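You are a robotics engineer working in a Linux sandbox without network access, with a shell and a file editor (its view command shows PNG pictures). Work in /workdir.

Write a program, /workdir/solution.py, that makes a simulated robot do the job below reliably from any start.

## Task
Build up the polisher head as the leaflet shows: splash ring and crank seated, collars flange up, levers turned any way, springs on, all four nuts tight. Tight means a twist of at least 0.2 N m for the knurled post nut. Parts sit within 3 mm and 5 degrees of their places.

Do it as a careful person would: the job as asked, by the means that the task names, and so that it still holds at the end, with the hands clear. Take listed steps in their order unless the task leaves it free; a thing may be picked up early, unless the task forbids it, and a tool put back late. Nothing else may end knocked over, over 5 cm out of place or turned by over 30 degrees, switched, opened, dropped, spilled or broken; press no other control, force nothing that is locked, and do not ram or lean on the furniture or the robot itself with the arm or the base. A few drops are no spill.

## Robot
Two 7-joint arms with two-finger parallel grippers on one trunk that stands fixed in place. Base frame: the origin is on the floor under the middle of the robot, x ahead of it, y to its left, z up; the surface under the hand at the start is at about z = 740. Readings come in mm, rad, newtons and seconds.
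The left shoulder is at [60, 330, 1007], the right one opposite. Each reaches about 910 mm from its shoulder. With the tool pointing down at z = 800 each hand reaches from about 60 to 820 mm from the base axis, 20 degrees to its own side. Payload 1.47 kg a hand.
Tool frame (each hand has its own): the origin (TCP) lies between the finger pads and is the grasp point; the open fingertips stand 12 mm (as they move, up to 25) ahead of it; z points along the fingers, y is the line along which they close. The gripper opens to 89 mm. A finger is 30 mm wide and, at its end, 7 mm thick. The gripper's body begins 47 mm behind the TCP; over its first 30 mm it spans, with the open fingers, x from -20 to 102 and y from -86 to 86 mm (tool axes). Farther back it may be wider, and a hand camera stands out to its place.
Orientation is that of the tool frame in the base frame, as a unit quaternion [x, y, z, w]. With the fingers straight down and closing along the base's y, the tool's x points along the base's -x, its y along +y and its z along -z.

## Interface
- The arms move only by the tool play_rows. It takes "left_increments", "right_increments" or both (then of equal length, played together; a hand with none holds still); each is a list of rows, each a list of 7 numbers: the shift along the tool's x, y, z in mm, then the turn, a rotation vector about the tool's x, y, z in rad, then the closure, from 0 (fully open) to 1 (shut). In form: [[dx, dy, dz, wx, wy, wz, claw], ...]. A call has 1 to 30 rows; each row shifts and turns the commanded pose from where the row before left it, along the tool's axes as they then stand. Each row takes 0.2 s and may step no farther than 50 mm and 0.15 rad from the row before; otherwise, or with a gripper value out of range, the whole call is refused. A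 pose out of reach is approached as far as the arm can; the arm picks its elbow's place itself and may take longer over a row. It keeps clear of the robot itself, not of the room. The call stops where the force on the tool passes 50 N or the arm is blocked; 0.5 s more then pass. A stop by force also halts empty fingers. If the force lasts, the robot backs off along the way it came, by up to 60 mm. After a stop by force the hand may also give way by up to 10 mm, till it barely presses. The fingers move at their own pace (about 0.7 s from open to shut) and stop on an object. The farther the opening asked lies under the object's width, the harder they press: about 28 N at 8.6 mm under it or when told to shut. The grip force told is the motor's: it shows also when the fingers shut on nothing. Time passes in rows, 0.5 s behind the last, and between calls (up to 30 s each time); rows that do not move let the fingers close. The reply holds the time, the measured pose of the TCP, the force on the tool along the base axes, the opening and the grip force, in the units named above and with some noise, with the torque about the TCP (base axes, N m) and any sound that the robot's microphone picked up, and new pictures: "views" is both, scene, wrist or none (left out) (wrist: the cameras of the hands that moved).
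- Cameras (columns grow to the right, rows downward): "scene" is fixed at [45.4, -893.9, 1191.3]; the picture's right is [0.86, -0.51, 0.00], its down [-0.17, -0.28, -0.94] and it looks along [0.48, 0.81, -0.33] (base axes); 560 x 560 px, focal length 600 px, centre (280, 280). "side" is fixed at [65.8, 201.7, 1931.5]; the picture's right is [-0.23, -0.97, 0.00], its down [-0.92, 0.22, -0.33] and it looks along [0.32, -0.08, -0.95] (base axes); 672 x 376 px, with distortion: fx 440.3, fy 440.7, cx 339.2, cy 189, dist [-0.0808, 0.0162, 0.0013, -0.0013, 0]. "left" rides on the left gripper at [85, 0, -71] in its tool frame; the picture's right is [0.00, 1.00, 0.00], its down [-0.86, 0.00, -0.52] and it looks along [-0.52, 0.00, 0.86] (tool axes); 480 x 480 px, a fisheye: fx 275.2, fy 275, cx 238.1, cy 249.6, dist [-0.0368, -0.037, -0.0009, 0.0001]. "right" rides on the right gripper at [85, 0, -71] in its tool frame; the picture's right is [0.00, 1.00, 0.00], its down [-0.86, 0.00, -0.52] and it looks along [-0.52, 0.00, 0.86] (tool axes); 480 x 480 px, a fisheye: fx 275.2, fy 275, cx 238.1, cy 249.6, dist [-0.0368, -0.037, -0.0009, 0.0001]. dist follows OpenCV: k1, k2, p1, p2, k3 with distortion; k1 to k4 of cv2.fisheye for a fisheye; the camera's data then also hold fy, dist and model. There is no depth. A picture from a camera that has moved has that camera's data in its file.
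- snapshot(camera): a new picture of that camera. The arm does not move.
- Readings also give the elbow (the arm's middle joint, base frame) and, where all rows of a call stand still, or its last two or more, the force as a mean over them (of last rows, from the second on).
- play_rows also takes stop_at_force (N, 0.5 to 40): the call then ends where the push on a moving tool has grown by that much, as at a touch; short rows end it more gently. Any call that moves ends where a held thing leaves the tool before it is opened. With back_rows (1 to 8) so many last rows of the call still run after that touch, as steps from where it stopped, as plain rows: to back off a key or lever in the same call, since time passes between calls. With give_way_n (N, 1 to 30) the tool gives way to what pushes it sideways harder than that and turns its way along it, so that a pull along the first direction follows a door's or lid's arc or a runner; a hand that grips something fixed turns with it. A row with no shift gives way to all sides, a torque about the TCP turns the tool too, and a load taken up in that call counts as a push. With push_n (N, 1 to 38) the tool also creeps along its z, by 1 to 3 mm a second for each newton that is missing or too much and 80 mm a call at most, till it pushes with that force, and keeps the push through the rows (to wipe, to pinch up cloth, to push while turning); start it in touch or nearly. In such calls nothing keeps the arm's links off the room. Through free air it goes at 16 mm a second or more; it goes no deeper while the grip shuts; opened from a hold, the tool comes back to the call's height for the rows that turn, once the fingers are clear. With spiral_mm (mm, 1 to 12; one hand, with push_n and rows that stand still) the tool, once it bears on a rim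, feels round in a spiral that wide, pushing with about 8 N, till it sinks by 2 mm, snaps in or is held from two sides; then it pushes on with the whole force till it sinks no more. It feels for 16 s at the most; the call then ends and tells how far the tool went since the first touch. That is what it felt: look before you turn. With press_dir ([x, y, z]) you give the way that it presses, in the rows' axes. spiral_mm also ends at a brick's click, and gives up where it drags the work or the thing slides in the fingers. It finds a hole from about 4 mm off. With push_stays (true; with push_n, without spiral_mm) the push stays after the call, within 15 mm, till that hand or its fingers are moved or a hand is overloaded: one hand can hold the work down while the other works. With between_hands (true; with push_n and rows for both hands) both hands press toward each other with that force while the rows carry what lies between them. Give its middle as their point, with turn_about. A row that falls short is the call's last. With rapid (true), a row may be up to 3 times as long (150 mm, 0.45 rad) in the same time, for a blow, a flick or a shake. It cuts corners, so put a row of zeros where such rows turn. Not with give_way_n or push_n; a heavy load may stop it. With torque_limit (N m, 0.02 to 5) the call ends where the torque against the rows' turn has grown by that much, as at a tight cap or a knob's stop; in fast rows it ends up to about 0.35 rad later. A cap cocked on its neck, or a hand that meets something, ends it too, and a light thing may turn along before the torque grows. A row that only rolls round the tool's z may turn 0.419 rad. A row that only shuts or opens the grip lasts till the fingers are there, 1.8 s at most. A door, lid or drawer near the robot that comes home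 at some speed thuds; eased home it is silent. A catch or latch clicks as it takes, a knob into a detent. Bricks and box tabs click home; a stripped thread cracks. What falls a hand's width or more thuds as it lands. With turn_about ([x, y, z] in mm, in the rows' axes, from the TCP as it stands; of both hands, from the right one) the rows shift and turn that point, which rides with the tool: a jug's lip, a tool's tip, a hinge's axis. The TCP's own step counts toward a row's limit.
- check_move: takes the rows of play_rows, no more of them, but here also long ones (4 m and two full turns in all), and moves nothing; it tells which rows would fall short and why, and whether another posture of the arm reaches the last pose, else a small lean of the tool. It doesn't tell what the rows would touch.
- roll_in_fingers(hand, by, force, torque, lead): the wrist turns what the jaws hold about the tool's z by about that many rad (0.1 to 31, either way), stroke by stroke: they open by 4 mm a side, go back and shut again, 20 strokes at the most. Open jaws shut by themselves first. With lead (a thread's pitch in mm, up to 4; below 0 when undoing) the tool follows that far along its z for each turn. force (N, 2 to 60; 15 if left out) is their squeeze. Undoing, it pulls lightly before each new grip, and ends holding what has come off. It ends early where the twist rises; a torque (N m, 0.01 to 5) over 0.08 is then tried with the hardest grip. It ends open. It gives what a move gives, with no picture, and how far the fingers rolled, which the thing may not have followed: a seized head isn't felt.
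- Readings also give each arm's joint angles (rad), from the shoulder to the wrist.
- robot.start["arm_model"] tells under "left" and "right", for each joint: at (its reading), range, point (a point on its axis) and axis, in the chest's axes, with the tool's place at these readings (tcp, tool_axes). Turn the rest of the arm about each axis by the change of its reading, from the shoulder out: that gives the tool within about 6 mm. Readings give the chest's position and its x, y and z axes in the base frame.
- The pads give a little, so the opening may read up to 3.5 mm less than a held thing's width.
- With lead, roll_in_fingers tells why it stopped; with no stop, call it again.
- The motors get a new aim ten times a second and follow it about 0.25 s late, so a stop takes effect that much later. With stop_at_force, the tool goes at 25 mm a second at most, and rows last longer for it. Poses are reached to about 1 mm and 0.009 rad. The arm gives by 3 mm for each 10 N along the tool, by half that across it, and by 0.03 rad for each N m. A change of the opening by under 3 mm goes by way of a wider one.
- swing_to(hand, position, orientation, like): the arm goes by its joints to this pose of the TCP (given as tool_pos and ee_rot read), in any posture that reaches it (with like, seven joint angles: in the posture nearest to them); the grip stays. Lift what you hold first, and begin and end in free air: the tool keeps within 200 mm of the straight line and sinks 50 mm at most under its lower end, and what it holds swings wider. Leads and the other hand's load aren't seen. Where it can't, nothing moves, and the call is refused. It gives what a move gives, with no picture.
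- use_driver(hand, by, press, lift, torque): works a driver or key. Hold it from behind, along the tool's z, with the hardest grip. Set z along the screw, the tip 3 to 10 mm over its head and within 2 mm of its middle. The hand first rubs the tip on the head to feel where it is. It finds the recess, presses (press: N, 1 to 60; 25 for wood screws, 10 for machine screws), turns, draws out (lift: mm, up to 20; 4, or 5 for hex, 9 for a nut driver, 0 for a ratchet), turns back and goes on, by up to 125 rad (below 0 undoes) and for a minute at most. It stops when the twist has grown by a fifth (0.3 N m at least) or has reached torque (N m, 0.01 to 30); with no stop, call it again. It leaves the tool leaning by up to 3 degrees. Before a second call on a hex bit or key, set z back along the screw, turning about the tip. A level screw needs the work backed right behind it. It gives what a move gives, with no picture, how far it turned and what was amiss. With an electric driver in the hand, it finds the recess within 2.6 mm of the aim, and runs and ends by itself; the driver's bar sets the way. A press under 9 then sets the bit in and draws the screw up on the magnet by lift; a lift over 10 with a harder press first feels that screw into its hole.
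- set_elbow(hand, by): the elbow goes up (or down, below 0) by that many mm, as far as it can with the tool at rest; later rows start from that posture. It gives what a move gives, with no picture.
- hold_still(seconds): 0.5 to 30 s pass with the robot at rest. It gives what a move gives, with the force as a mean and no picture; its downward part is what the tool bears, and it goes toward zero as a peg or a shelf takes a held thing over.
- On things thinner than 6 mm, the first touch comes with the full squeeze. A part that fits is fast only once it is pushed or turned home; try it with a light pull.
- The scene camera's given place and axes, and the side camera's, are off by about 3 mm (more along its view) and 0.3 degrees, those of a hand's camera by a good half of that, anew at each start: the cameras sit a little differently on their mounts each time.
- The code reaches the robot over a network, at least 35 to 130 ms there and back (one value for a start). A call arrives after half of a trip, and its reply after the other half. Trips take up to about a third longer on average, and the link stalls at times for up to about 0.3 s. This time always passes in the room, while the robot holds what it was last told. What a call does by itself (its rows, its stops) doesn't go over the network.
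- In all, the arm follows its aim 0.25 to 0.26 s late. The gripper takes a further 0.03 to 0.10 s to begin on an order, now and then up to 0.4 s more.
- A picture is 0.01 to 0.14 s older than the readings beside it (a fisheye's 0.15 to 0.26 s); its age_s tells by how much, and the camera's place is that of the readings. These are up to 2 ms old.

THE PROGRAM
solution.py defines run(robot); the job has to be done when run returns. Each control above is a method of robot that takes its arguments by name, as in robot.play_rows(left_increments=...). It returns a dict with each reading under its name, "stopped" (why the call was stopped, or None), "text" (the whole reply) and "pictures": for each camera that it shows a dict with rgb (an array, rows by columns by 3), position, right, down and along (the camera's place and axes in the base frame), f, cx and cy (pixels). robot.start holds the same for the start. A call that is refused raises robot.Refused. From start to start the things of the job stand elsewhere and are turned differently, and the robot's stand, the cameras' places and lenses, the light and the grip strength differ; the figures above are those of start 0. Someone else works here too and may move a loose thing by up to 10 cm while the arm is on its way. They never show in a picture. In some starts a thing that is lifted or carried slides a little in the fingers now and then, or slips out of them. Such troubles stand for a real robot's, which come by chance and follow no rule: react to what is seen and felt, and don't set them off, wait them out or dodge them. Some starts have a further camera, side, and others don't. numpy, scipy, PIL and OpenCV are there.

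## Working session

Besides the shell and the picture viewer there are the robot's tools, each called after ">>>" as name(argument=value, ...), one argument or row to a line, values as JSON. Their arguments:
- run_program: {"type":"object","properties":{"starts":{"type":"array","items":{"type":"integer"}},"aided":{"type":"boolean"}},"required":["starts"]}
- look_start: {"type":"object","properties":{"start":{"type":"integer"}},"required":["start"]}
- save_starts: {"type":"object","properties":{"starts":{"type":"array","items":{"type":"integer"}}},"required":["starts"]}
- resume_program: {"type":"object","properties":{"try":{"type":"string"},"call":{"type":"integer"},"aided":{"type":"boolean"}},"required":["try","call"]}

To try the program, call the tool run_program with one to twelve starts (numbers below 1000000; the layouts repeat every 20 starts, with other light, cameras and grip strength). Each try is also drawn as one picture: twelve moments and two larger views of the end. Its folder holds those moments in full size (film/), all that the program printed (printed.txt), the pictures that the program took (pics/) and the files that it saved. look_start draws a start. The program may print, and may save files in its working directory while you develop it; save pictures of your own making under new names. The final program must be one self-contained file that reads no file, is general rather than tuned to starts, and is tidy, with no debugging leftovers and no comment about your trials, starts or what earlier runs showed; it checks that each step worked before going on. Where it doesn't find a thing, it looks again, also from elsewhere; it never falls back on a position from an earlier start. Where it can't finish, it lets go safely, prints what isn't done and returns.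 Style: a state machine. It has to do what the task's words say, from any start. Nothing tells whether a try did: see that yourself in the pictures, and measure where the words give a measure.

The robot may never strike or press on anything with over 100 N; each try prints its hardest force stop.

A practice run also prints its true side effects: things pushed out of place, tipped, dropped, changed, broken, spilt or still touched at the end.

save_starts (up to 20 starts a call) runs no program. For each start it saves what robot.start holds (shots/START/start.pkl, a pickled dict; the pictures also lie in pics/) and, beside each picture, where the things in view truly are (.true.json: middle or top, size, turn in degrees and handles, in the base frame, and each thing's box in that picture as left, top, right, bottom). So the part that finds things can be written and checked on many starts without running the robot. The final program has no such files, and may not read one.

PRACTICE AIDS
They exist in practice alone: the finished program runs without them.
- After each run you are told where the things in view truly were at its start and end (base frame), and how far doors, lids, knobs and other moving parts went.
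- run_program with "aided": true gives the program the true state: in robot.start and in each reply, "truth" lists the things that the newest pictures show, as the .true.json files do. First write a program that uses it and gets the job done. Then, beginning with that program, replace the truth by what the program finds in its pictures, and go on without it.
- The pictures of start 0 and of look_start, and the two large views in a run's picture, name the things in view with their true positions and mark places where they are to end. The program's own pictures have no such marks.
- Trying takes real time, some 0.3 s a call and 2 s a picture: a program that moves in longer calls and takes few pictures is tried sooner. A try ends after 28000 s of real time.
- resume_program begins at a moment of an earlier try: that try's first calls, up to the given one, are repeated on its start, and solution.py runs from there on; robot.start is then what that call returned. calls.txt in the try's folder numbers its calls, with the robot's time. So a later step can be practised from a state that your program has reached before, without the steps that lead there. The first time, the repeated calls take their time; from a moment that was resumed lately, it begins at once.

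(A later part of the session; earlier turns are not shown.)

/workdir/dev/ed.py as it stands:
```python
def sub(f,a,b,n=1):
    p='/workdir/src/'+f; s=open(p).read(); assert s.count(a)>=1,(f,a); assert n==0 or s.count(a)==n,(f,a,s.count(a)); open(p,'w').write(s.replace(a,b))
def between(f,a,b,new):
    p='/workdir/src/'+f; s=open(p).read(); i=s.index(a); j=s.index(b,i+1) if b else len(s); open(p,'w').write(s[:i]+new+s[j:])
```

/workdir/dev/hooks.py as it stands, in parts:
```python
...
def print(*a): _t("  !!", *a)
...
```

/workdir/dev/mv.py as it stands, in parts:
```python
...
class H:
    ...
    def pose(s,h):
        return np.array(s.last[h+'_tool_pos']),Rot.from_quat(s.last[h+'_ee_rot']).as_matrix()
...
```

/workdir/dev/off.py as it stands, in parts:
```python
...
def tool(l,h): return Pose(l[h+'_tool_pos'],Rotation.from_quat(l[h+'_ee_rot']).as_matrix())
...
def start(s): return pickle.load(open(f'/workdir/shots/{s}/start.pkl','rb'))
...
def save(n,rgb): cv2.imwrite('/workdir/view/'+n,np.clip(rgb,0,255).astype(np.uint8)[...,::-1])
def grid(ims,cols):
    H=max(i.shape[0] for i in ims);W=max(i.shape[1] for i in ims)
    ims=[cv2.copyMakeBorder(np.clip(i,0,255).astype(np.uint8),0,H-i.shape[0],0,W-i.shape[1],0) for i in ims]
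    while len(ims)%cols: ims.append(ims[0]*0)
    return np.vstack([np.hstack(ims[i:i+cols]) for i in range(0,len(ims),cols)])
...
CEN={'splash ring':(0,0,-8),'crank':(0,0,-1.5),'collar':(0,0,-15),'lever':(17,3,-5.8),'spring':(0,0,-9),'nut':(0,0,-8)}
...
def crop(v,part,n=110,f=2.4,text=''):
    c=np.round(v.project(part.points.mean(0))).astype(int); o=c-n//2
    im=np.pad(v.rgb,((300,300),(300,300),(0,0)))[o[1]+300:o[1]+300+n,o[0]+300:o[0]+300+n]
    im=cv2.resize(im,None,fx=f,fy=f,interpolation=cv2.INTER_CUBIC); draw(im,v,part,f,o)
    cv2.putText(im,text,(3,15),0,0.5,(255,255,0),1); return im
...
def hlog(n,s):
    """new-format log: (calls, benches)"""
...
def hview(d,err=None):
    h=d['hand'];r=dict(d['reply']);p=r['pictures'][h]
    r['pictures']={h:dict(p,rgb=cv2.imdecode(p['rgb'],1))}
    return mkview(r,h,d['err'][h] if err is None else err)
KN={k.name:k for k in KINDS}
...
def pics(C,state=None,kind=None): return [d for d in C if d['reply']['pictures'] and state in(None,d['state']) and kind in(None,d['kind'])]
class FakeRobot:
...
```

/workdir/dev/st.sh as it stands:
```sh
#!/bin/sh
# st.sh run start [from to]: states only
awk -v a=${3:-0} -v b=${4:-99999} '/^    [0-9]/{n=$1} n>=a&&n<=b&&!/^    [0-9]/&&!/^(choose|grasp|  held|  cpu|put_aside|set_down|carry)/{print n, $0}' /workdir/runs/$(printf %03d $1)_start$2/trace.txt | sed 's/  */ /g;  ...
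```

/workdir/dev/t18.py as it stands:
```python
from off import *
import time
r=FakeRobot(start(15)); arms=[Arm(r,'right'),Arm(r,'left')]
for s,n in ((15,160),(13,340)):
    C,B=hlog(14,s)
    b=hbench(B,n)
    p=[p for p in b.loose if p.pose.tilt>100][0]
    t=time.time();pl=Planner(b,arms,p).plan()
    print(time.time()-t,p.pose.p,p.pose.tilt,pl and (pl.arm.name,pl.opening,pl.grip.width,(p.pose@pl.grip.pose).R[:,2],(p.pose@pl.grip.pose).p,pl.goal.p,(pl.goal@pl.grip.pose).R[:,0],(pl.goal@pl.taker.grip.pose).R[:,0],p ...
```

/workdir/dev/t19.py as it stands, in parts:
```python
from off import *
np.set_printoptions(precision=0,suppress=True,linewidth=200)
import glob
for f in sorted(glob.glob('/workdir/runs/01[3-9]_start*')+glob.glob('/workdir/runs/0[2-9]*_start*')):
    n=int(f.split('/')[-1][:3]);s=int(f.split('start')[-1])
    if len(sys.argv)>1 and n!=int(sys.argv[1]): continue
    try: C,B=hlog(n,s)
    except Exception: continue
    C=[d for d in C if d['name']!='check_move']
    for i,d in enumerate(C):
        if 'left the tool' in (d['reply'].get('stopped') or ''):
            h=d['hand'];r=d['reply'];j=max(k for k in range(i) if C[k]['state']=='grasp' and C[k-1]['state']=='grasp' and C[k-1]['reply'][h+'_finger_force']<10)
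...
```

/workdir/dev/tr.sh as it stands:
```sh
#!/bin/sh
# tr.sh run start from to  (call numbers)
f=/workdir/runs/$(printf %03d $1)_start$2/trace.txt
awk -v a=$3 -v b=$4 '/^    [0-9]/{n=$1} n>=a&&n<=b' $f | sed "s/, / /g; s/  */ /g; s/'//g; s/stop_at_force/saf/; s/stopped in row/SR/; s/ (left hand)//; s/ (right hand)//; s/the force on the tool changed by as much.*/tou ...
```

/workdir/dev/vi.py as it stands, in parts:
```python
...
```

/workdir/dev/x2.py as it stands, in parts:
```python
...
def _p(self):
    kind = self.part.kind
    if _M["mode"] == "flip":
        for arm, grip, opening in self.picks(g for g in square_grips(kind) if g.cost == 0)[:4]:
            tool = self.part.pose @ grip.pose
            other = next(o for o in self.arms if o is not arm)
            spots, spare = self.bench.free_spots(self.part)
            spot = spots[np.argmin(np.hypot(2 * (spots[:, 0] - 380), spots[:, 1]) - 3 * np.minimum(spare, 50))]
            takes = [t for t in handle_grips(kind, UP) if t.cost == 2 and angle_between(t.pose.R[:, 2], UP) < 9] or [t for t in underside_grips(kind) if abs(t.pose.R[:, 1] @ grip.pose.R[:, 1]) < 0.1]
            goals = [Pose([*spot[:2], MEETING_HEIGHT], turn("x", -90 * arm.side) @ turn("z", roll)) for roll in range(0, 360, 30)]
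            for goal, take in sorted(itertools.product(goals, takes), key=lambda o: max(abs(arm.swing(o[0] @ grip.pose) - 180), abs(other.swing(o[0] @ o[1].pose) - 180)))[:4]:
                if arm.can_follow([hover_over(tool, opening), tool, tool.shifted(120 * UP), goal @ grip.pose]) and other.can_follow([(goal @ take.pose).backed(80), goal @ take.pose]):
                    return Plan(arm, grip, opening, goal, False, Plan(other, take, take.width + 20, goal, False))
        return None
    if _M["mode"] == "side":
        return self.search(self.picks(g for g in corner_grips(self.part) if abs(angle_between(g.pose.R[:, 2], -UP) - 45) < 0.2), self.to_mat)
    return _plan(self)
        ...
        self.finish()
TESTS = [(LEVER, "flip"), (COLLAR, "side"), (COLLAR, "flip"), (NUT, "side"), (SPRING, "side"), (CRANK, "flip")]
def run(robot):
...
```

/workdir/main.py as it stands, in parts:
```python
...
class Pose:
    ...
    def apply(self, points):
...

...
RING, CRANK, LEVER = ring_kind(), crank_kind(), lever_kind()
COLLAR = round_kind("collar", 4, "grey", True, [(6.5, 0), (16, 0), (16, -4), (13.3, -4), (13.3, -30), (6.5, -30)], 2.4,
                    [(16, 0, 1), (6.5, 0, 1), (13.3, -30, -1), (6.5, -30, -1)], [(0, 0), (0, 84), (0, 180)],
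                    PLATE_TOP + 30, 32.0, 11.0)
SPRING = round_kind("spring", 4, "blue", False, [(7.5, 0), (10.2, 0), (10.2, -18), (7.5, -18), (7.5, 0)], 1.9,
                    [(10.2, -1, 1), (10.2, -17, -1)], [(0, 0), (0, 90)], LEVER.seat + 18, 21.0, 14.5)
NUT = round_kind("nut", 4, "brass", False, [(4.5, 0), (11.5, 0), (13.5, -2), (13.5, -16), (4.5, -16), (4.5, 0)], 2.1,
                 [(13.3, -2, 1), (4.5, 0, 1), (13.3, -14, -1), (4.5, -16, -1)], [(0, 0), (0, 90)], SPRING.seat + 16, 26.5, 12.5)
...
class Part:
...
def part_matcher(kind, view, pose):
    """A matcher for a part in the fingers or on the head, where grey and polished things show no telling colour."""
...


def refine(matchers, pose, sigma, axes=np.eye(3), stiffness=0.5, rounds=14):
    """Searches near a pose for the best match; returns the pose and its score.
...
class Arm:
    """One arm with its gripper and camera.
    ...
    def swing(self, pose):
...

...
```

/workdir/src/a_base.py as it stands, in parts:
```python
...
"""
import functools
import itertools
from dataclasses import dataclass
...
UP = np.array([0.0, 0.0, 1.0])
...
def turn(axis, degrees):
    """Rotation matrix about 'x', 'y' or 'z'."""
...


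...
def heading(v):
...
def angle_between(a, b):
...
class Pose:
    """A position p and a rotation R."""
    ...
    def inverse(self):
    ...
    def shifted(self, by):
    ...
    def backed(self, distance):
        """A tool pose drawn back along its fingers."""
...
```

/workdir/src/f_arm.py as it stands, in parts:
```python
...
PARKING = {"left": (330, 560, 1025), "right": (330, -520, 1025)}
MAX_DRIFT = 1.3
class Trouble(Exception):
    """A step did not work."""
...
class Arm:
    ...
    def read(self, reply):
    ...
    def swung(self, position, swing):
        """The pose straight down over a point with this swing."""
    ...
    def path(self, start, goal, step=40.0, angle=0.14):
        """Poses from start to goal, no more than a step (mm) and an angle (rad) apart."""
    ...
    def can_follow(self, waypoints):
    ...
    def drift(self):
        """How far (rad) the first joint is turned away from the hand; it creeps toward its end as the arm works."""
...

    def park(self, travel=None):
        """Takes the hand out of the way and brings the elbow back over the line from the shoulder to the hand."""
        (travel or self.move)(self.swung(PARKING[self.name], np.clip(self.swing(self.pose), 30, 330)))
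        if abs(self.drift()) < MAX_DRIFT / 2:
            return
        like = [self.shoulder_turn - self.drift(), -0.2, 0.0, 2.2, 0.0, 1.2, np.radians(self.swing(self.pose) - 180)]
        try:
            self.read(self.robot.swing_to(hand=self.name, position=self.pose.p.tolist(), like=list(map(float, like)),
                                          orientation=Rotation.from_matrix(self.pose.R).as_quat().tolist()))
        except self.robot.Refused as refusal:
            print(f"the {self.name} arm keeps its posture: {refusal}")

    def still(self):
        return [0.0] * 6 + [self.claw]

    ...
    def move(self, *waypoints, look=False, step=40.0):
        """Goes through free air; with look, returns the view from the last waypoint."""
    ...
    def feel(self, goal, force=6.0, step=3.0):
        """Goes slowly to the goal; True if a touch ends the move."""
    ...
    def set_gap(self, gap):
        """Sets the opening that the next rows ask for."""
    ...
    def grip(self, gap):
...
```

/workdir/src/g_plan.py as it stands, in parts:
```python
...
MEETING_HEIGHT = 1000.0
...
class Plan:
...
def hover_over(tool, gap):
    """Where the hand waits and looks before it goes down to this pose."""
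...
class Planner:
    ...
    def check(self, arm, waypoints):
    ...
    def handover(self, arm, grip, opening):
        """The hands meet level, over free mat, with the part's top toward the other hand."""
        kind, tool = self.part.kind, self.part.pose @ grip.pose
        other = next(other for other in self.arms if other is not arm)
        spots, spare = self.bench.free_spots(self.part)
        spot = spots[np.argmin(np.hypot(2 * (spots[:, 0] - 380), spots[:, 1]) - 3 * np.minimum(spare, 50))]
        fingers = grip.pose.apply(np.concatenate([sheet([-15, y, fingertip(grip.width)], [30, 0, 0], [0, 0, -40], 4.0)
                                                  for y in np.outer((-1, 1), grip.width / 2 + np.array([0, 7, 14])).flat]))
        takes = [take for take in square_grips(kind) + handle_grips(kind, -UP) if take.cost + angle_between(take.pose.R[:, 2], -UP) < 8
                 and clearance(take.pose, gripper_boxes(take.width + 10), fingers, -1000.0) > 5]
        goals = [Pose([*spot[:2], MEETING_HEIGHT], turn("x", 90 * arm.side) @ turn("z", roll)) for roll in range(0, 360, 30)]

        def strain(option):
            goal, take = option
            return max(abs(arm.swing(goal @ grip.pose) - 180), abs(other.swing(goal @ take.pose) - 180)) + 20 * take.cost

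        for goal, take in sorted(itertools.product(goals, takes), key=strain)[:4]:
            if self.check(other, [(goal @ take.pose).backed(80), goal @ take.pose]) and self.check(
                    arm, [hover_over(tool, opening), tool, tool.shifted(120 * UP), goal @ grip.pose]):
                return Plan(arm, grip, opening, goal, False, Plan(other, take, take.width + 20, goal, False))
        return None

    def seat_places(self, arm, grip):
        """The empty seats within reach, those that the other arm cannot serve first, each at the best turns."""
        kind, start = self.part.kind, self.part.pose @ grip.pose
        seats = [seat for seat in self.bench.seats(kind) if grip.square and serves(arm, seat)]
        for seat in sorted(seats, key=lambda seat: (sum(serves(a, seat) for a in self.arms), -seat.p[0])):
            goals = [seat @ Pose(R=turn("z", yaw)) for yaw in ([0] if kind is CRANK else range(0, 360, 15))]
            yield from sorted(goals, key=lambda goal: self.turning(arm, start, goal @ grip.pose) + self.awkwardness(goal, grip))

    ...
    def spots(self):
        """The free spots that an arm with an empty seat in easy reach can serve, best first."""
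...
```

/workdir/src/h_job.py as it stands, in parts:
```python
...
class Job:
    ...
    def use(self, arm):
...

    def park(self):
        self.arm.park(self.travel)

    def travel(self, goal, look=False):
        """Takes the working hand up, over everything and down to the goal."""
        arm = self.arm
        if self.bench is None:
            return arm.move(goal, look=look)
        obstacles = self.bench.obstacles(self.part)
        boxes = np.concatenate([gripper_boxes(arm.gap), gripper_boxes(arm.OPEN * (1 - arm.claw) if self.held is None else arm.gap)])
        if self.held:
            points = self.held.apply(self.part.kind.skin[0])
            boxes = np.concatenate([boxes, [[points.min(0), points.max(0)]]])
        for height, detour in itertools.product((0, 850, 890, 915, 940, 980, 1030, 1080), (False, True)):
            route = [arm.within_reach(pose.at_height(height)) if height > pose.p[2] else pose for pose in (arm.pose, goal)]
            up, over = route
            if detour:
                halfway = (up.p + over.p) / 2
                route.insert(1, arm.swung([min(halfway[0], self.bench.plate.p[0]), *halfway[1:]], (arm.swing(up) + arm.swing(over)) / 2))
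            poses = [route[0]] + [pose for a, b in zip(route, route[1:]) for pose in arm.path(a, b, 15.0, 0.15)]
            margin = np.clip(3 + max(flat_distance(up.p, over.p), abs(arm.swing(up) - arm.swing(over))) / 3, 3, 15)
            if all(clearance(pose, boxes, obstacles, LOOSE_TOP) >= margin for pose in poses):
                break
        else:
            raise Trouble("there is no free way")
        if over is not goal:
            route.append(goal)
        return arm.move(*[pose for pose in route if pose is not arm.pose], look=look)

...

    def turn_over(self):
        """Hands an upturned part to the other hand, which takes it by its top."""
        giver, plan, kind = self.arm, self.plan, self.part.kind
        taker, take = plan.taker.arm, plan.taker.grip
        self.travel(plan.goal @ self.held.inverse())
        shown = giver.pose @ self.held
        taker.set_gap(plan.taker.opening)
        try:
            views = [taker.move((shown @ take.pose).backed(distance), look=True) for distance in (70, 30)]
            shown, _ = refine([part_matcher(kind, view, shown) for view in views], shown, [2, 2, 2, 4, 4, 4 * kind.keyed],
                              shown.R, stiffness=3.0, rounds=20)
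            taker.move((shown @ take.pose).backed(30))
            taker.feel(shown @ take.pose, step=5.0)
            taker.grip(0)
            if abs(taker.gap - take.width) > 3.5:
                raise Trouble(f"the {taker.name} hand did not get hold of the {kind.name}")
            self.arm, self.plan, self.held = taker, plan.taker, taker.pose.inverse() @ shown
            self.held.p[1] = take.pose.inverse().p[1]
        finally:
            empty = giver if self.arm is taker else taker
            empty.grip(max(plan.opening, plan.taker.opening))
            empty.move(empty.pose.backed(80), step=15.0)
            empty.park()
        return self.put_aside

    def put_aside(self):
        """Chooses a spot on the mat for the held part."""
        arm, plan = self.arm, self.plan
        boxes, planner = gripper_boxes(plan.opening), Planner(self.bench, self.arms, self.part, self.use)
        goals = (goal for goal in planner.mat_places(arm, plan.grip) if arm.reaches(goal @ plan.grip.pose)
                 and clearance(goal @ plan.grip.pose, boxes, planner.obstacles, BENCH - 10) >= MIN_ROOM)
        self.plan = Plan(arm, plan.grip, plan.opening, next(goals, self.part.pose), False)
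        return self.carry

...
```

```bash
cd /workdir/dev; python - <<'E'
from off import *
C,B=hlog(17,14)
for d in C:
    if 17<=d['n']<=42 and d['name']!='check_move':
        r=d['reply'];h=d['hand']; print(d['n'],d['state'],h[0],np.array(r[h+'_tool_pos']).round(),tool(r,h).R[:,2].round(1),np.array(r[h+'_joint angles']).round(1))
E
sh tr.sh 17 9 236 248 150; python vi.py 17 9 238 239 243 249
```

```text
23 approach r [ 483. -113.  809.] [ 0.2  0.  -1. ] [ 0.5  0.2  0.   2.4 -0.2  0.3  0.6]
24 grasp r [ 481. -113.  808.] [ 0.2  0.  -1. ] [ 0.5  0.2  0.   2.4 -0.2  0.3  0.6]
25 grasp r [ 490. -113.  771.] [ 0.2  0.  -1. ] [ 0.5  0.3 -0.   2.4 -0.3  0.2  0.6]
26 grasp r [ 490. -112.  771.] [ 0.2  0.  -1. ] [ 0.5  0.3 -0.   2.4 -0.3  0.3  0.6]
27 grasp r [ 484. -113.  792.] [ 0.2  0.  -1. ] [ 0.5  0.2  0.   2.4 -0.3  0.3  0.6]
28 turn_over r [ 463. -136. 1000.] [ 0.  1. -0.] [ 0.1  0.1 -0.3  2.4  1.5  1.7 -1.5]
29 turn_over l [415. -32. 967.] [ 0.1 -1.   0.1] [ 2.1 -1.7 -1.6  2.5  0.8 -0.  -1.4]
30 turn_over l [415. -32. 967.] [ 0.1 -1.   0.1] [ 2.1 -1.7 -1.6  2.5  0.8 -0.  -1.4]
31 turn_over l [416. -72. 970.] [ 0.1 -1.   0.1] [ 2.3 -1.8 -1.5  2.5  0.8 -0.1 -1.4]
32 turn_over l [413. -73. 970.] [ 0.1 -1.   0.1] [ 2.3 -2.  -1.5  2.5  0.7 -0.3 -1.5]
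33 turn_over l [ 417. -103.  972.] [ 0.1 -1.   0.1] [ 2.4 -2.  -1.5  2.5  0.7 -0.4 -1.4]
34 turn_over l [ 417. -103.  972.] [ 0.1 -1.   0.1] [ 2.4 -2.  -1.5  2.5  0.7 -0.4 -1.4]
35 turn_over r [ 462. -135. 1000.] [ 0.  1. -0.] [ 0.1  0.1 -0.3  2.4  1.5  1.7 -1.5]
36 turn_over r [ 462. -215. 1000.] [ 0.  1. -0.] [-0.   0.2 -0.4  2.3  1.3  1.8 -1.5]
37 turn_over r [ 330. -522. 1024.] [-0.  0. -1.] [-0.4 -0.5 -0.2  2.3 -0.1  1.3 -0.2]
38 carry l [ 452. -148.  866.] [ 0.1 -0.1 -1. ] [ 3.1 -1.3 -1.6  1.6 -1.4  1.4  2.7]
39 recover l [ 452. -148.  865.] [ 0.1 -0.1 -1. ] [ 3.1 -1.3 -1.6  1.6 -1.4  1.4  2.7]
40 recover l [ 453. -147.  890.] [ 0.1 -0.1 -1. ] [ 3.1 -1.2 -1.6  1.6 -1.3  1.4  2.7]
41 carry l [ 453. -147.  890.] [ 0.1 -0.1 -1. ] [ 3.1 -1.2 -1.6  1.6 -1.3  1.4  2.7]
42 recover l [ 453. -147.  890.] [ 0.1 -0.1 -1. ] [ 3.1 -1.2 -1.6  1.6 -1.3  1.4  2.7]
 236 493s r n24 [330.0 -522.8 1026.5] F [-0.7 0.7 0.5] Tz 0.02 g 64.3 j1 -0.0 j-1.2 
 237 496s l n11 [309.1 255.8 905.9] F [-0.4 0.1 0.3] Tz -0.02 g 88.6 j1 0.1 j0.2 PIC 
 238 497s l n6 [310.3 131.7 902.7] F [-0.1 0.0 0.5] Tz -0.03 g 88.6 j1 0.2 j0.5 PIC 
approach 497s crank [317.3 208.3 750.2] tilt 157 yaw 143 f0
 239 502s l n13 [328.1 563.6 1024.7] F [1.1 0.8 0.7] Tz 0.01 g 88.6 j1 -0.6 j0.7 
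 241 503s r n2 [329.3 -518.6 1024.5] F [-0.1 0.3 -0.1] Tz -0.01 g 64.3 j1 -0.0 j-1.2 
 243 506s l n15 [341.8 189.5 814.3] F [0.1 -0.3 -0.1] Tz -0.02 g 68.9 j1 0.0 j0.7 PIC 
 plan left MAT [ 326.8 135.4 1000. ] tilt 90 open 69.0 square False
grasp 506s crank [315.8 208.8 750.2] tilt 157 yaw 144 f0
 244 508s l n2 [338.4 192.8 817.0] F [0.8 0.6 0.9] Tz -0.01 g 68.9 j1 0.0 j0.7 
 245 510s l n9 {saf: 6.0} [324.2 204.2 777.8] F [0.0 -0.4 1.1] Tz -0.02 g 68.9 j1 0.0 j0.7 
 246 512s l n1 [326.3 202.9 783.0] F [-0.9 -1.2 11.8] Tz -0.01 g 31.2 j1 0.0 j0.8 
 !! grasp: the fingers closed to 31.2 mm not on a crank
recover 512s crank [315.8 208.8 750.2] tilt 157 yaw 144 f0
 247 513s l n3 [326.4 202.9 783.0] F [-0.5 -1.5 12.3] Tz 0.05 g 31.2 j1 0.0 j0.8 
 248 515s l n1 [327.0 202.9 785.1] F [0.6 0.0 -0.1] Tz 0.0 g 68.6 j1 0.0 j0.8 
238 inspect [310.67 194.45 753.51] 180 ([317.0, 206.0, 752.0], 158, [56.0, 56.0, 27.0])
243 approach [317.81 207.94 751.58] 157 ([317.0, 206.0, 752.0], 158, [56.0, 56.0, 27.0])
243 approach [317.81 207.94 751.58] 157 ([317.0, 206.0, 752.0], 158, [56.0, 56.0, 27.0])
251 recover [316.22 208.51 751.58] 157 ([323.0, 234.0, 752.0], 158, [56.0, 56.0, 27.0])
```

```bash
cd /workdir/dev; python - <<'E'
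from off import *
r0=FakeRobot(start(1)); A={h:Arm(r0,h) for h in ('left','right')}
for n,s in ((16,1),(17,9),(17,14)):
  C,B=hlog(n,s);last=None
  for d in C:
    if d['state']=='turn_over' and d['name']!='check_move':
        r=d['reply'];h=d['hand'];t=tool(r,h)
        if abs(t.R[2,2])<0.3 and (h,d['n']//12)!=last and r[h+'_finger_force']>20:
            last=(h,d['n']//12);print(d['n'],h[0],t.p.round(),t.R[:,0].round(1),round(A[h].swing(t)),np.array(r[h+'_joint angles']).round(1),r[h+'_elbow'][2])
E
```

```text
25 r [ 416. -172. 1000.] [ 0.9 -0.   0.5] 174 [-0.1  0.1 -0.2  2.5  1.3  1.7 -1.5] 1298.5
31 l [ 461. -139. 1024.] [ 0.9 -0.2  0.5] 192 [ 0.4  0.3  0.2  2.   1.8  1.2 -1.3] 1268.5
55 r [ 419. -189. 1001.] [ 0.7 -0.   0.7] 157 [-0.3  0.1 -0.1  2.5  1.3  1.8 -1.8] 1296.2
60 l [ 378. -145.  975.] [ 0.9 -0.1  0.5] 202 [ 0.3  0.2  0.4  2.3  2.   1.2 -1.6] 1281.2
105 l [373.  49. 999.] [ 1.   0.  -0.3] 237 [-0.3 -0.1  0.4  2.7  1.7  1.5 -0.7] 1304.0
110 r [371.  -7. 996.] [ 0.3 -0.1  1. ] 153 [ 0.3 -0.  -0.   2.7  1.9  1.5 -2.4] 1300.9
129 l [ 372.   78. 1000.] [0.7 0.  0.7] 174 [-0.3 -0.1  0.3  2.7  1.6  1.6 -1.8] 1301.4
134 r [ 373.   19. 1000.] [ 0.7 -0.   0.7] 184 [ 0.7 -0.1 -0.4  2.6  1.9  1.3 -1.8] 1302.3
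182 l [358.  76. 999.] [ 1.  0. -0.] 221 [-0.2 -0.2  0.2  2.7  1.6  1.6 -1. ] 1303.9
188 r [356.  36. 999.] [ 0. -0.  1.] 142 [ 0.8 -0.1 -0.4  2.6  1.9  1.3 -2.6] 1303.0
23 r [ 449.  139. 1002.] [0.9 0.  0.5] 200 [ 0.2  0.3  0.3  2.2  2.   1.1 -1.5] 1272.6
24 r [ 448.  139. 1001.] [0.9 0.  0.5] 200 [ 0.2  0.3  0.3  2.2  2.   1.1 -1.5] 1272.6
29 l [401. 166. 976.] [0.8 0.2 0.5] 189 [ 0.2 -0.1 -0.4  2.7  1.5  1.5 -1.6] 1302.6
49 l [ 445.  181. 1000.] [1.  0.  0.3] 186 [ 0.1  0.1 -0.4  2.4  1.4  1.8 -1.2] 1289.5
54 r [405. 136. 978.] [0.8 0.1 0.5] 198 [ 0.3  0.2  0.4  2.2  1.9  1.1 -1.5] 1281.9
133 r [327. 123. 999.] [0.3 0.  1. ] 165 [ 0.6 -0.   0.2  2.5  2.2  1.2 -2.4] 1302.3
138 l [327. 183. 997.] [ 1.   0.  -0.3] 224 [-0.4 -0.2  0.   2.8  1.2  1.8 -0.7] 1303.6
159 r [327.  94. 998.] [0.7 0.  0.7] 193 [ 0.5 -0.1  0.2  2.6  2.1  1.2 -1.8] 1301.8
164 l [325. 155. 999.] [0.7 0.  0.7] 170 [-0.3 -0.3 -0.   2.8  1.3  1.7 -1.8] 1302.3
222 l [ 328.  148. 1002.] [1. 0. 0.] 214 [ 0.  -0.3 -0.3  2.8  1.3  1.7 -1. ] 1302.1
227 r [ 327.  110. 1000.] [ 0. -0.  1.] 150 [ 0.4 -0.   0.3  2.6  2.2  1.2 -2.7] 1301.6
263 l [326. 160. 999.] [1.  0.  0.3] 197 [ 0.4 -0.3 -0.7  2.8  1.2  1.6 -1.2] 1301.1
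268 r [ 328.  122. 1000.] [ 0.3 -0.   1. ] 165 [ 1.3  0.  -0.6  2.6  2.2  1.2 -2.4] 1300.2
28 r [ 463. -136. 1000.] [ 0.9 -0.   0.5] 176 [ 0.1  0.1 -0.3  2.4  1.5  1.7 -1.5] 1287.4
34 l [ 417. -103.  972.] [0.9 0.2 0.5] 209 [ 2.4 -2.  -1.5  2.5  0.7 -0.4 -1.4] 894.0
88 l [ 462.  -92. 1000.] [ 1.  -0.   0.3] 211 [-0.8  1.7  1.5  2.3 -0.7  0.1  0.3] 966.6
93 r [ 418. -139.  975.] [0.9 0.1 0.5] 175 [ 0.2  0.1 -0.3  2.5  1.4  1.6 -1.5] 1295.5
143 l [373.   9. 998.] [0. 0. 1.] 136 [ 0.3 -0.1 -0.   2.6  1.8  1.4 -2.6] 1302.0
148 r [ 373.  -47. 1000.] [ 1. -0. -0.] 223 [ 0.7 -0.2 -0.5  2.7  1.6  1.4 -1. ] 1303.4
170 l [373.  39. 999.] [ 0.7 -0.   0.7] 177 [ 0.2 -0.1 -0.1  2.7  1.7  1.5 -1.8] 1306.7
175 r [ 375.  -19. 1000.] [ 0.7 -0.   0.7] 181 [ 0.5 -0.1 -0.3  2.7  1.8  1.4 -1.8] 1304.2
241 l [ 372. -155.  997.] [ 0. -0.  1.] 148 [ 1.3  0.2 -0.5  2.4  2.2  1.2 -2.6] 1286.9
246 r [ 370. -193.  997.] [ 1. -0. -0.] 208 [-0.1 -0.1 -0.3  2.6  1.3  1.8 -1. ] 1304.3
266 r [ 375. -195. 1000.] [ 1. -0.  0.] 204 [-0.5 -0.1  0.1  2.6  1.3  1.8 -1. ] 1303.8
271 l [ 374. -155.  997.] [-0.1  0.   1. ] 145 [ 1.2  0.2 -0.5  2.4  2.3  1.2 -2.7] 1289.6
```

```bash
cd /workdir/dev; cat > /tmp/e5.py <<'E'
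import sys; sys.path.insert(0,'/workdir/dev')
from ed import *
between('f_arm.py','    def park(self, travel','    def still(self)','''    def swing_to(self, pose):
        """Goes by the joints to a pose high in the air, with the elbow up; the tool may lean toward the other arm."""
        lean, bearing = np.radians([angle_between(pose.R[:, 2], -UP), heading(pose.backed(247).p - self.shoulder)])
        like = np.array([-self.side * bearing, -0.2, 0.0, 2.3, lean, 1.3, np.radians(self.swing(pose) - 180) - lean])
        self.read(self.robot.swing_to(hand=self.name, position=pose.p.tolist(), like=like.tolist(),
                                      orientation=Rotation.from_matrix(pose.R).as_quat().tolist()))
        if self.reply["stopped"]:
            raise Trouble(f"the {self.name} hand did not get to its aim: {self.reply['stopped']}")

    def parking(self):
        return self.swung(PARKING[self.name], np.clip(self.swing(self.pose), 30, 330))

    def beside(self, pose):
        """A level pose drawn back to this arm's own side."""
        return Pose([PARKING[self.name][0], 340 * self.side, PARKING[self.name][2]], pose.R)

''')
between('h_job.py','    def park(self):','    def travel(','''    def park(self):
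        """Takes the working hand out of the way, and the arm back to its best posture."""
        arm = self.arm
        self.travel(arm.parking())
        if abs(arm.drift()) > MAX_DRIFT / 2:
            with contextlib.suppress(self.robot.Refused):
                arm.swing_to(arm.parking())

''')
sub('a_base.py','import functools\n','import contextlib\nimport functools\n')
between('h_job.py','    def turn_over(self):','    def put_aside(','''    def turn_over(self):
        """Hands an upturned part to the other hand, which takes it by its top."""
        giver, plan, kind = self.arm, self.plan, self.part.kind
        taker, take = plan.taker.arm, plan.taker.grip
        self.park()
        try:
            meeting = plan.goal @ self.held.inverse()
            giver.swing_to(giver.beside(meeting))
            giver.move(meeting)
            shown = giver.pose @ self.held
            taker.set_gap(plan.taker.opening)
            taker.swing_to(taker.beside(shown @ take.pose))
            views = [taker.move((shown @ take.pose).backed(distance), look=True) for distance in (70, 30)]
            shown, _ = refine([part_matcher(kind, view, shown) for view in views], shown, [2, 2, 2, 4, 4, 4 * kind.keyed],
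                              shown.R, stiffness=3.0, rounds=20)
            taker.move((shown @ take.pose).backed(30))
            taker.feel(shown @ take.pose, step=5.0)
            taker.grip(0)
            if abs(taker.gap - take.width) > 3.5:
                raise Trouble(f"the {taker.name} hand did not get hold of the {kind.name}")
            self.arm, self.plan, self.held = taker, plan.taker, taker.pose.inverse() @ shown
            self.held.p[1] = take.pose.inverse().p[1]
        finally:
            empty = giver if self.arm is taker else taker
            empty.grip(max(plan.opening, plan.taker.opening))
            for arm in (empty, self.arm):
                if angle_between(arm.pose.R[:, 2], -UP) > 45:
                    arm.move(arm.pose.backed(50), step=15.0)
                    arm.move(arm.beside(arm.pose))
                    arm.swing_to(arm.parking())
        return self.put_aside

''')
sub('h_job.py','''        arm, plan = self.arm, self.plan
        boxes, planner''','''        arm, plan = self.arm, self.plan
        self.use(arm)
        boxes, planner''')
between('g_plan.py','''        spot = spots[np.argmin(np.hypot(2''','''        fingers = grip.pose.apply''','''        spot = spots[np.argmin(np.hypot(2 * (spots[:, 0] - 380), spots[:, 1]) - 3 * np.minimum(spare, 50))]
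        point = np.clip([*spot[:2], MEETING_HEIGHT], (300, -180, 0), (440, 180, MEETING_HEIGHT))
''')
sub('g_plan.py','goals = [Pose([*spot[:2], MEETING_HEIGHT], turn(','goals = [Pose(point, turn(')
between('g_plan.py','''            return max(abs(arm.swing(goal @ grip.pose) - 180), abs(other''','''    def seat_places''','''            return max(abs(arm.swing(goal @ grip.pose) - 210), abs(other.swing(goal @ take.pose) - 210)) + 20 * take.cost

        if not takes or not self.check(arm, [hover_over(tool, opening), tool, tool.shifted(120 * UP)]):
            return None
        goal, take = min(itertools.product(goals, takes), key=strain)
        return Plan(arm, grip, opening, goal, False, Plan(other, take, take.width + 20, goal, False))

''')
E
python /tmp/e5.py; python - <<'E'
s=open('x2.py').read()
s=s.replace('''if arm.can_follow([hover_over(tool, opening), tool, tool.shifted(120 * UP), goal @ grip.pose]) and other.can_follow([(goal @ take.pose).backed(80), goal @ take.pose]):''','''if self.check(arm, [hover_over(tool, opening), tool, tool.shifted(120 * UP)]):''').replace('- 180)','- 210)').replace('Pose([*spot[:2], MEETING_HEIGHT]','Pose(np.clip([*spot[:2], MEETING_HEIGHT], (300, -180, 0), (440, 180, MEETING_HEIGHT))')
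s=s.replace('TESTS = [(LEVER, "flip"), (COLLAR, "side"), (COLLAR, "flip"), (NUT, "side"), (SPRING, "side"), (CRANK, "flip")]','TESTS = [(LEVER, "flip"), (COLLAR, "flip"), (LEVER, "flip"), (CRANK, "flip")]')
open('x2.py','w').write(s)
E
sh build.sh dev/x2.py; python t18.py | cut -c1-200
```

```text
Traceback (most recent call last):
  File "/workdir/dev/t18.py", line 8, in <module>
    t=time.time();pl=Planner(b,arms,p).plan()
                     ~~~~~~~^^^^^^^^^^
TypeError: Planner.__init__() missing 1 required positional argument: 'use'
```

>>> run_program(
  starts=[14,8],
  aided=true,
)

```text
start 14: the program ran to its end; ended at 571 s after 258 calls; force stops 0; side effects: none; picture: runs/018_start14/film.png
truly, at the start (base frame, mm): splash ring middle [555.0, 313.0, 748.0], turned -96.0 degrees; orbit crank middle [669.0, 488.0, 753.0], turned -112.0 degrees; post collar middle [367.0, 229.0, 755.0], turned -13.0 degrees; loose clamp lever middle [656.0, -98.0, 751.0], turned -23.0 degrees; pressure spring middle [332.0, 32.0, 749.0], turned -68.0 degrees; post collar middle [393.0, 469.0, 755.0], turned 132.0 degrees; loose clamp lever middle [478.0, -116.0, 751.0], turned -173.0 degrees; pressure spring middle [367.0, -110.0, 749.0], turned 20.0 degrees; post collar middle [480.0, 496.0, 755.0], turned -145.0 degrees; loose clamp lever middle [699.0, -193.0, 751.0], turned 113.0 degrees; pressure spring middle [454.0, -345.0, 749.0], turned -115.0 degrees; post collar middle [552.0, 608.0, 755.0], turned -97.0 degrees; loose clamp lever middle [673.0, -355.0, 751.0], turned -149.0 degrees; pressure spring middle [416.0, -213.0, 749.0], turned -44.0 degrees; knurled post nut middle [347.0, -56.0, 748.0], turned -16.0 degrees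; knurled post nut middle [351.0, 112.0, 748.0], turned 16.0 degrees
truly, at the end (base frame, mm): splash ring middle [555.0, 313.0, 748.0], turned -96.0 degrees; orbit crank middle [330.0, 560.0, 753.0], turned -86.0 degrees; post collar middle [367.0, 229.0, 755.0], turned -13.0 degrees; loose clamp lever middle [356.0, -258.0, 751.0], turned 60.0 degrees; pressure spring middle [332.0, 32.0, 749.0], turned -68.0 degrees; post collar middle [415.0, 222.0, 755.0], turned 86.0 degrees; loose clamp lever middle [462.0, -136.0, 751.0], turned 19.0 degrees; pressure spring middle [367.0, -110.0, 749.0], turned 20.0 degrees; post collar middle [480.0, 496.0, 755.0], turned -145.0 degrees; loose clamp lever middle [699.0, -193.0, 751.0], turned 113.0 degrees; pressure spring middle [454.0, -345.0, 749.0], turned -115.0 degrees; post collar middle [552.0, 608.0, 755.0], turned -97.0 degrees; loose clamp lever middle [673.0, -355.0, 751.0], turned -149.0 degrees; pressure spring middle [416.0, -213.0, 749.0], turned -44.0 degrees; knurled post nut middle [347.0, -56.0, 748.0], turned -16.0 degrees; knurled post nut middle [351.0, 112.0, 748.0], turned 16.0 degrees

start 8: the program crashed; ended at 572 s after 241 calls; force stops 0; side effects: none; picture: runs/018_start8/film.png
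truly, at the start (base frame, mm): splash ring middle [629.0, 299.0, 748.0], turned 108.0 degrees; orbit crank middle [429.0, 523.0, 753.0], turned -72.0 degrees; post collar middle [335.0, 307.0, 755.0], turned 89.0 degrees; loose clamp lever middle [621.0, -228.0, 751.0], turned -174.0 degrees; pressure spring middle [379.0, -147.0, 749.0], turned -2.0 degrees; post collar middle [356.0, 432.0, 755.0], turned -105.0 degrees; loose clamp lever middle [650.0, -393.0, 751.0], turned 105.0 degrees; pressure spring middle [293.0, -148.0, 749.0], turned 68.0 degrees; post collar middle [393.0, 264.0, 755.0], turned 7.0 degrees; loose clamp lever middle [624.0, -300.0, 751.0], turned 4.0 degrees; pressure spring middle [264.0, -81.0, 749.0], turned -64.0 degrees; post collar middle [466.0, 407.0, 755.0], turned -70.0 degrees; loose clamp lever middle [486.0, -160.0, 751.0], turned -98.0 degrees; pressure spring middle [465.0, -488.0, 749.0], turned 12.0 degrees; knurled post nut middle [318.0, -32.0, 748.0], turned 42.0 degrees; knurled post nut middle [449.0, -330.0, 748.0], turned -141.0 degrees
truly, at the end (base frame, mm): splash ring middle [629.0, 299.0, 748.0], turned 108.0 degrees; orbit crank middle [429.0, 523.0, 753.0], turned -72.0 degrees; post collar middle [335.0, 307.0, 755.0], turned 89.0 degrees; loose clamp lever middle [313.0, -52.0, 754.0], turned 157.0 degrees; pressure spring middle [379.0, -147.0, 749.0], turned -2.0 degrees; post collar middle [356.0, 432.0, 755.0], turned -105.0 degrees; loose clamp lever middle [650.0, -393.0, 751.0], turned 105.0 degrees; pressure spring middle [293.0, -148.0, 749.0], turned 68.0 degrees; post collar middle [384.0, 228.0, 755.0], turned 43.0 degrees; loose clamp lever middle [338.0, -259.0, 751.0], turned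 59.0 degrees; pressure spring middle [264.0, -81.0, 749.0], turned -64.0 degrees; post collar middle [466.0, 407.0, 755.0], turned -70.0 degrees; loose clamp lever middle [486.0, -160.0, 751.0], turned -98.0 degrees; pressure spring middle [465.0, -488.0, 749.0], turned 12.0 degrees; knurled post nut middle [318.0, -32.0, 748.0], turned 42.0 degrees; knurled post nut middle [449.0, -330.0, 748.0], turned -141.0 degrees
Traceback (most recent call last):
  File "solution.py", line 1992, in run
    try: p.job.run()
         ~~~~~~~~~^^
  File "solution.py", line 1981, in run
    self.set_down(); part = self.part
    ~~~~~~~~~~~~~^^
  File "solution.py", line 1922, in g
    r = f(self)
  File "solution.py", line 1816, in set_down
    gap = release_gap(plan.grip, plan.opening)
                      ^^^^^^^^^
AttributeError: 'NoneType' object has no attribute 'grip'
```

```bash
cd /workdir/dev; for s in 8 14; do sh st.sh 18 $s 0 999 250| grep -E '!!|check|=====' | cut -c1-250 | head -20; done; python t19.py 18
```

```text
13 ===== lever flip
38 !! turn_over: the left hand did not get to its aim: left hand out of reach, approached as far as the arm can: row 6 (row 6: the arm would meet the robot's body; short by 41.0 mm and 0.0 rad)
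45 ===== right it
72 !! carry: the left hand did not get to its aim: stopped in row 19 (left hand): the held thing left the tool; the commanded pose is now the measured one
77 !! a lever is not where it seemed to be
88 !! lever flip ends at tilt 13.000000001238307
88 ===== collar flip
118 ===== right it
151 !! collar flip ends at tilt 0.00011459665254114654
151 ===== lever flip
180 ===== right it
214 !! lever flip ends at tilt 12.999999999882643
214 ===== crank flip
217 !! no way was found to pick up a crank
219 !! no way was found to pick up a crank
221 !! no way was found to pick up a crank
223 !! no way was found to pick up a crank
226 !! no way was found to pick up a crank
228 !! no way was found to pick up a crank
230 !! no way was found to pick up a crank
13 ===== lever flip
45 ===== right it
78 !! lever flip ends at tilt 12.999999999215797
78 ===== collar flip
108 ===== right it
141 !! collar flip ends at tilt 0.00011459665254114654
141 ===== lever flip
166 !! turn_over: it found no way there; nothing moved
176 ===== right it
200 !! turn_over: it found no way there; nothing moved
211 !! lever flip ends at tilt 13.000000003129834
211 ===== crank flip
223 !! turn_over: it found no way there; nothing moved
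225 !! carry: there is no free way
227 !! carry: there is no free way
229 !! carry: there is no free way
231 !! carry: there is no free way
233 !! carry: there is no free way
235 !! carry: there is no free way
237 !! carry: there is no free way
18 8 72 lever gap 22.0 pick [ 330.  560. 1025.] stop [353. -89. 920.] dt 34.6 [([313.0, -52.0, 754.0], 90)]
```

```bash
cd /workdir/dev; cat > jj.py <<'E'
from off import *
n,s,a,b=map(int,sys.argv[1:5]);C,B=hlog(n,s)
for d in C:
    if a<=d['n']<=b and d['name']!='check_move':
        r=d['reply'];h=d['hand']; print(d['n'],d['state'][:6],d['name'][:5],h[0],np.array(r[h+'_tool_pos']).round(),tool(r,h).R[:,2].round(1),tool(r,h).R[:,0].round(1),np.array(r[h+'_joint angles']).round(1),round(r[h+'_elbow'][2]),r[h+'_finger_gap'])
E
python jj.py 18 8 22 39 | sed 's/  */ /g'; python jj.py 18 14 160 168| sed 's/  */ /g';python jj.py 18 14 220 224| sed 's/  */ /g'; python jj.py 18 8 69 72| sed 's/  */ /g'
```

```text
22 grasp play_ r [ 628. -225. 791.] [ 0.2 0. -1. ] [1. 0.1 0.2] [ 0.5 0.5 -0.3 2. 0.3 0.4 -0.1] 1242 22.4
23 turn_o play_ r [ 329. -521. 1022.] [-0. 0. -1.] [ 0.8 -0.6 -0. ] [ 0.1 -0.6 -0.5 2.3 -0.3 1.3 0.4] 1275 22.4
24 turn_o swing r [ 330. -520. 1025.] [ 0. -0. -1.] [ 0.8 -0.6 0. ] [-0.6 -0.5 0. 2.4 0. 1.3 0.1] 1289 22.4
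25 turn_o swing r [ 330. -340. 1025.] [0. 1. 0.] [ 0.9 -0. 0.5] [-1.3 0. 0.5 2.4 0.9 2.1 -1.6] 1300 22.4
26 turn_o play_ r [ 338. -190. 997.] [ 0. 1. -0.] [ 0.9 -0. 0.5] [-1. -0.2 0.6 2.7 1.3 1.9 -1.6] 1301 22.4
27 turn_o swing l [ 330. 340. 1024.] [ 0.1 -1. 0. ] [0.9 0.1 0.5] [-0.3 -0.1 -0.6 2.5 0.9 2. -1.5] 1303 88.9
28 turn_o play_ l [284. -86. 970.] [ 0.1 -1. 0. ] [0.9 0.1 0.5] [ 0.4 -0.2 0.4 2.8 2.5 1.2 -1.7] 1301 33.6
29 turn_o play_ l [ 288. -127. 972.] [ 0.1 -1. -0. ] [0.9 0.1 0.5] [ 0.5 -0.1 0.4 2.7 2.5 1.1 -1.8] 1305 33.6
30 turn_o play_ l [ 287. -134. 967.] [ 0.2 -1. 0.1] [0.8 0.2 0.5] [ 0.5 0. 0.5 2.7 2.7 1.2 -1.9] 1302 33.6
31 turn_o play_ l [ 293. -163. 971.] [ 0.2 -1. 0.1] [0.8 0.2 0.5] [ 0.5 0.1 0.5 2.6 2.8 1.2 -2. ] 1294 33.6
32 turn_o play_ l [ 293. -162. 971.] [ 0.2 -1. 0.1] [0.8 0.2 0.5] [ 0.5 0.1 0.5 2.6 2.8 1.2 -2. ] 1298 15.4
33 turn_o play_ r [ 338. -190. 997.] [ 0. 1. -0.] [ 0.9 -0. 0.5] [-1. -0.2 0.6 2.7 1.3 1.9 -1.6] 1301 36.7
34 turn_o play_ r [ 340. -240. 998.] [ 0. 1. -0.] [ 0.9 -0. 0.5] [-1.1 -0.1 0.5 2.6 1.1 1.9 -1.6] 1304 36.7
35 turn_o play_ r [ 332. -341. 1026.] [ 0. 1. -0.] [ 0.9 -0. 0.5] [-1.2 0. 0.4 2.4 0.9 2.1 -1.6] 1299 36.7
36 turn_o swing r [ 330. -520. 1026.] [-0. 0. -1.] [ 1. -0.1 -0. ] [-0.6 -0.5 -0. 2.3 -0. 1.3 -0.5] 1290 36.7
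37 turn_o play_ l [ 282. -115. 967.] [ 0.2 -1. 0.1] [0.8 0.2 0.5] [ 0.5 -0.1 0.4 2.8 2.7 1.2 -1.9] 1300 14.7
38 turn_o play_ l [302. 73. 990.] [ 0.2 -1. 0.1] [0.7 0.2 0.7] [ 1.3 -1.1 -1.2 3. 1.7 0.5 -2. ] 1162 14.7
39 recove play_ l [302. 73. 990.] [ 0.2 -1. 0.1] [0.7 0.2 0.7] [ 1.3 -1.1 -1.2 3. 1.7 0.5 -2. ] 1162 14.7
160 turn_o play_ l [ 423. -157. 1002.] [-0.1 -1. 0.1] [ 1. -0.1 0.1] [-0.3 0.6 1. 2.1 1.8 0.9 -1.2] 1235 15.0
161 turn_o play_ r [ 373. -190. 999.] [-0. 1. -0.] [ 1. 0. -0.] [-0.8 -0.1 0.4 2.6 1.3 1.8 -1. ] 1302 37.1
162 turn_o play_ r [ 374. -240. 1000.] [-0. 1. -0.] [ 1. 0. -0.] [-0.8 0. 0.3 2.5 1.1 1.9 -1. ] 1301 37.1
163 turn_o play_ r [ 329. -340. 1024.] [-0. 1. -0.] [ 1. 0. -0.] [-1. 0. 0.2 2.4 0.9 2.1 -1. ] 1299 37.1
164 turn_o swing r [ 330. -520. 1025.] [ 0. 0. -1.] [ 0.8 -0.5 0. ] [-0.6 -0.5 -0. 2.3 0. 1.3 -0. ] 1288 37.1
165 turn_o play_ l [ 428. -106. 998.] [-0.1 -1. 0.1] [ 1. -0.1 0.1] [-0.5 0.5 1. 2.2 1.7 1.1 -1.2] 1246 15.0
166 turn_o play_ l [ 330. 339. 1024.] [-0.1 -1. 0.1] [ 1. -0.1 0.1] [-1.4 0.2 0.6 2.3 0.8 2.1 -1.1] 1287 15.0
167 recove play_ l [ 330. 339. 1024.] [-0.1 -1. 0.1] [ 1. -0.1 0.1] [-1.4 0.2 0.6 2.3 0.8 2.1 -1.1] 1287 15.0
168 recove play_ l [ 330. 339. 1024.] [-0.1 -1. 0.1] [ 1. -0.1 0.1] [-1.4 0.2 0.6 2.3 0.8 2.1 -1.1] 1287 15.0
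220 grasp play_ l [670. 489. 788.] [ 0. 0. -1.] [-0.9 0.4 -0. ] [ 0.1 0.8 -0.4 1.5 0.4 0.9 2.2] 1178 56.0
221 turn_o play_ l [ 328. 559. 1022.] [ 0. 0. -1.] [-1. -0. -0.] [-0. -0.5 -0.6 2.3 -0.3 1.3 2.7] 1283 56.0
222 turn_o swing l [ 330. 560. 1024.] [-0. -0. -1.] [-1. -0. 0.] [-0.8 -0.4 0.1 2.3 0. 1.3 2.4] 1294 56.0
223 turn_o play_ r [ 331. -519. 1025.] [ 0. -0. -1.] [ 1. -0.3 0. ] [-0.6 -0.5 -0. 2.4 -0. 1.3 -0.3] 1289 75.5
224 recove play_ l [ 330. 560. 1025.] [-0. -0. -1.] [-1. -0. 0.] [-0.8 -0.4 0.1 2.3 0. 1.3 2.4] 1294 56.0
69 turn_o play_ l [ 378. -109. 1003.] [ 0.2 -1. 0. ] [1. 0.2 0. ] [ 0.5 -0. 0.2 2.5 2.3 1.1 -1.2] 1298 14.5
70 turn_o play_ l [ 333. 340. 1024.] [ 0.2 -1. 0. ] [1. 0.2 0. ] [-0.2 -0.1 -0.7 2.5 0.9 2. -1. ] 1304 14.5
71 turn_o swing l [ 330. 560. 1025.] [ 0. 0. -1.] [0.7 0.7 0. ] [-0.7 -0.4 -0. 2.3 -0. 1.3 0.1] 1298 14.5
72 carry play_ l [353. -89. 920.] [-0. -0.1 -1. ] [ 0.7 0.7 -0.1] [-0.1 0.3 1.1 2. -0.3 1. 1.9] 1278 0.0
```

```bash
cd /workdir/dev; cat > /tmp/d.py <<'E'
import sys; sys.path.insert(0,'/workdir/dev')
from off import *
ims=[]
for n,s in ((18,8),(18,14)):
    C,B=hlog(n,s);P=pics(C,'turn_over')
    for a,b in zip(P[::2],P[1::2]):
        g='left' if a['hand']=='right' else 'right';k=KN[a['kind']]
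        sh=tool(a['reply'],g)@Pose(*a['held']);vs=[hview(a),hview(b)]
        q,_=refine([part_matcher(k,v,sh) for v in vs],sh,[2,2,2,4,4,4*k.keyed],sh.R,stiffness=3.0,rounds=20)
        T=[t for t in b['reply']['truth'] if k.name in t['name']];t=min(T,key=lambda t:np.linalg.norm(t['centre']-sh.p))
        gap=[d['reply'][a['hand']+'_finger_gap'] for d in C if d['n']==b['n']+3]
        print(a['n'],k.name,'prior',sh.apply(CEN[k.name])-t['centre'],round(sh.tilt)-t['tilt'],'fit',q.apply(CEN[k.name])-t['centre'],round(q.tilt)-t['tilt'],Rotation.from_matrix(sh.R.T@q.R).as_rotvec(degrees=True),gap)
        if k is LEVER and len(ims)<8:
            im=crop(vs[1],Part(k,q),220,1.1,str(a['n']));ims.append(im)
save('a.png',grid(ims,4))
E
python /tmp/d.py
```

```text
28 lever prior [-1.13  0.63  0.06] 4 fit [-1.68 -1.2  -1.75] 0 [ 0.85 -5.58  2.36] [15.4]
60 lever prior [1.19 0.19 0.5 ] -2 fit [ 0.69  1.02 -0.35] -3 [ 0.96 -2.91 -1.  ] [14.5]
102 collar prior [-0.1   0.2   0.43] 0 fit [1.06 1.59 0.79] -4 [-2.78 -2.44  0.  ] [26.5]
132 collar prior [-0.36  0.3   0.07] 0 fit [-0.04  0.84  0.98] 4 [-4.33 -1.31  0.  ] [32.0]
163 lever prior [ 0.63  0.56 -1.2 ] 0 fit [ 1.75  1.06 -1.69] -1 [-1.32  1.98  0.67] [14.6]
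194 lever prior [ 0.45 -0.26  0.17] 0 fit [-1.63  0.27 -1.03] 0 [0.3  2.55 0.68] [15.4]
29 lever prior [-2.44 -0.64 -0.07] 0 fit [-0.92 -0.14  0.05] -2 [-2.2  -4.7  -1.32] [14.7]
58 lever prior [-1.11  0.16 -0.79] 1 fit [-1.18  1.48 -1.67] 3 [1.86 1.19 0.2 ] [15.0]
92 collar prior [-0.39  0.3   0.68] 2 fit [-2.24  1.54  0.17] 2 [-0.87 -1.26 -0.  ] [27.2]
122 collar prior [-1.06 -0.2  -0.26] 0 fit [ 1.93 -2.83  0.45] -2 [ 0.58  1.92 -0.  ] [32.9]
156 lever prior [ 2.02  0.08 -2.02] 1 fit [ 1.31  0.66 -1.27] 0 [-0.69  2.9   5.69] [15.0]
190 lever prior [-1.73  0.46 -0.63] -1 fit [-1.9   0.55 -1.32] 2 [ 3.   -0.36  0.71] [14.8]
```

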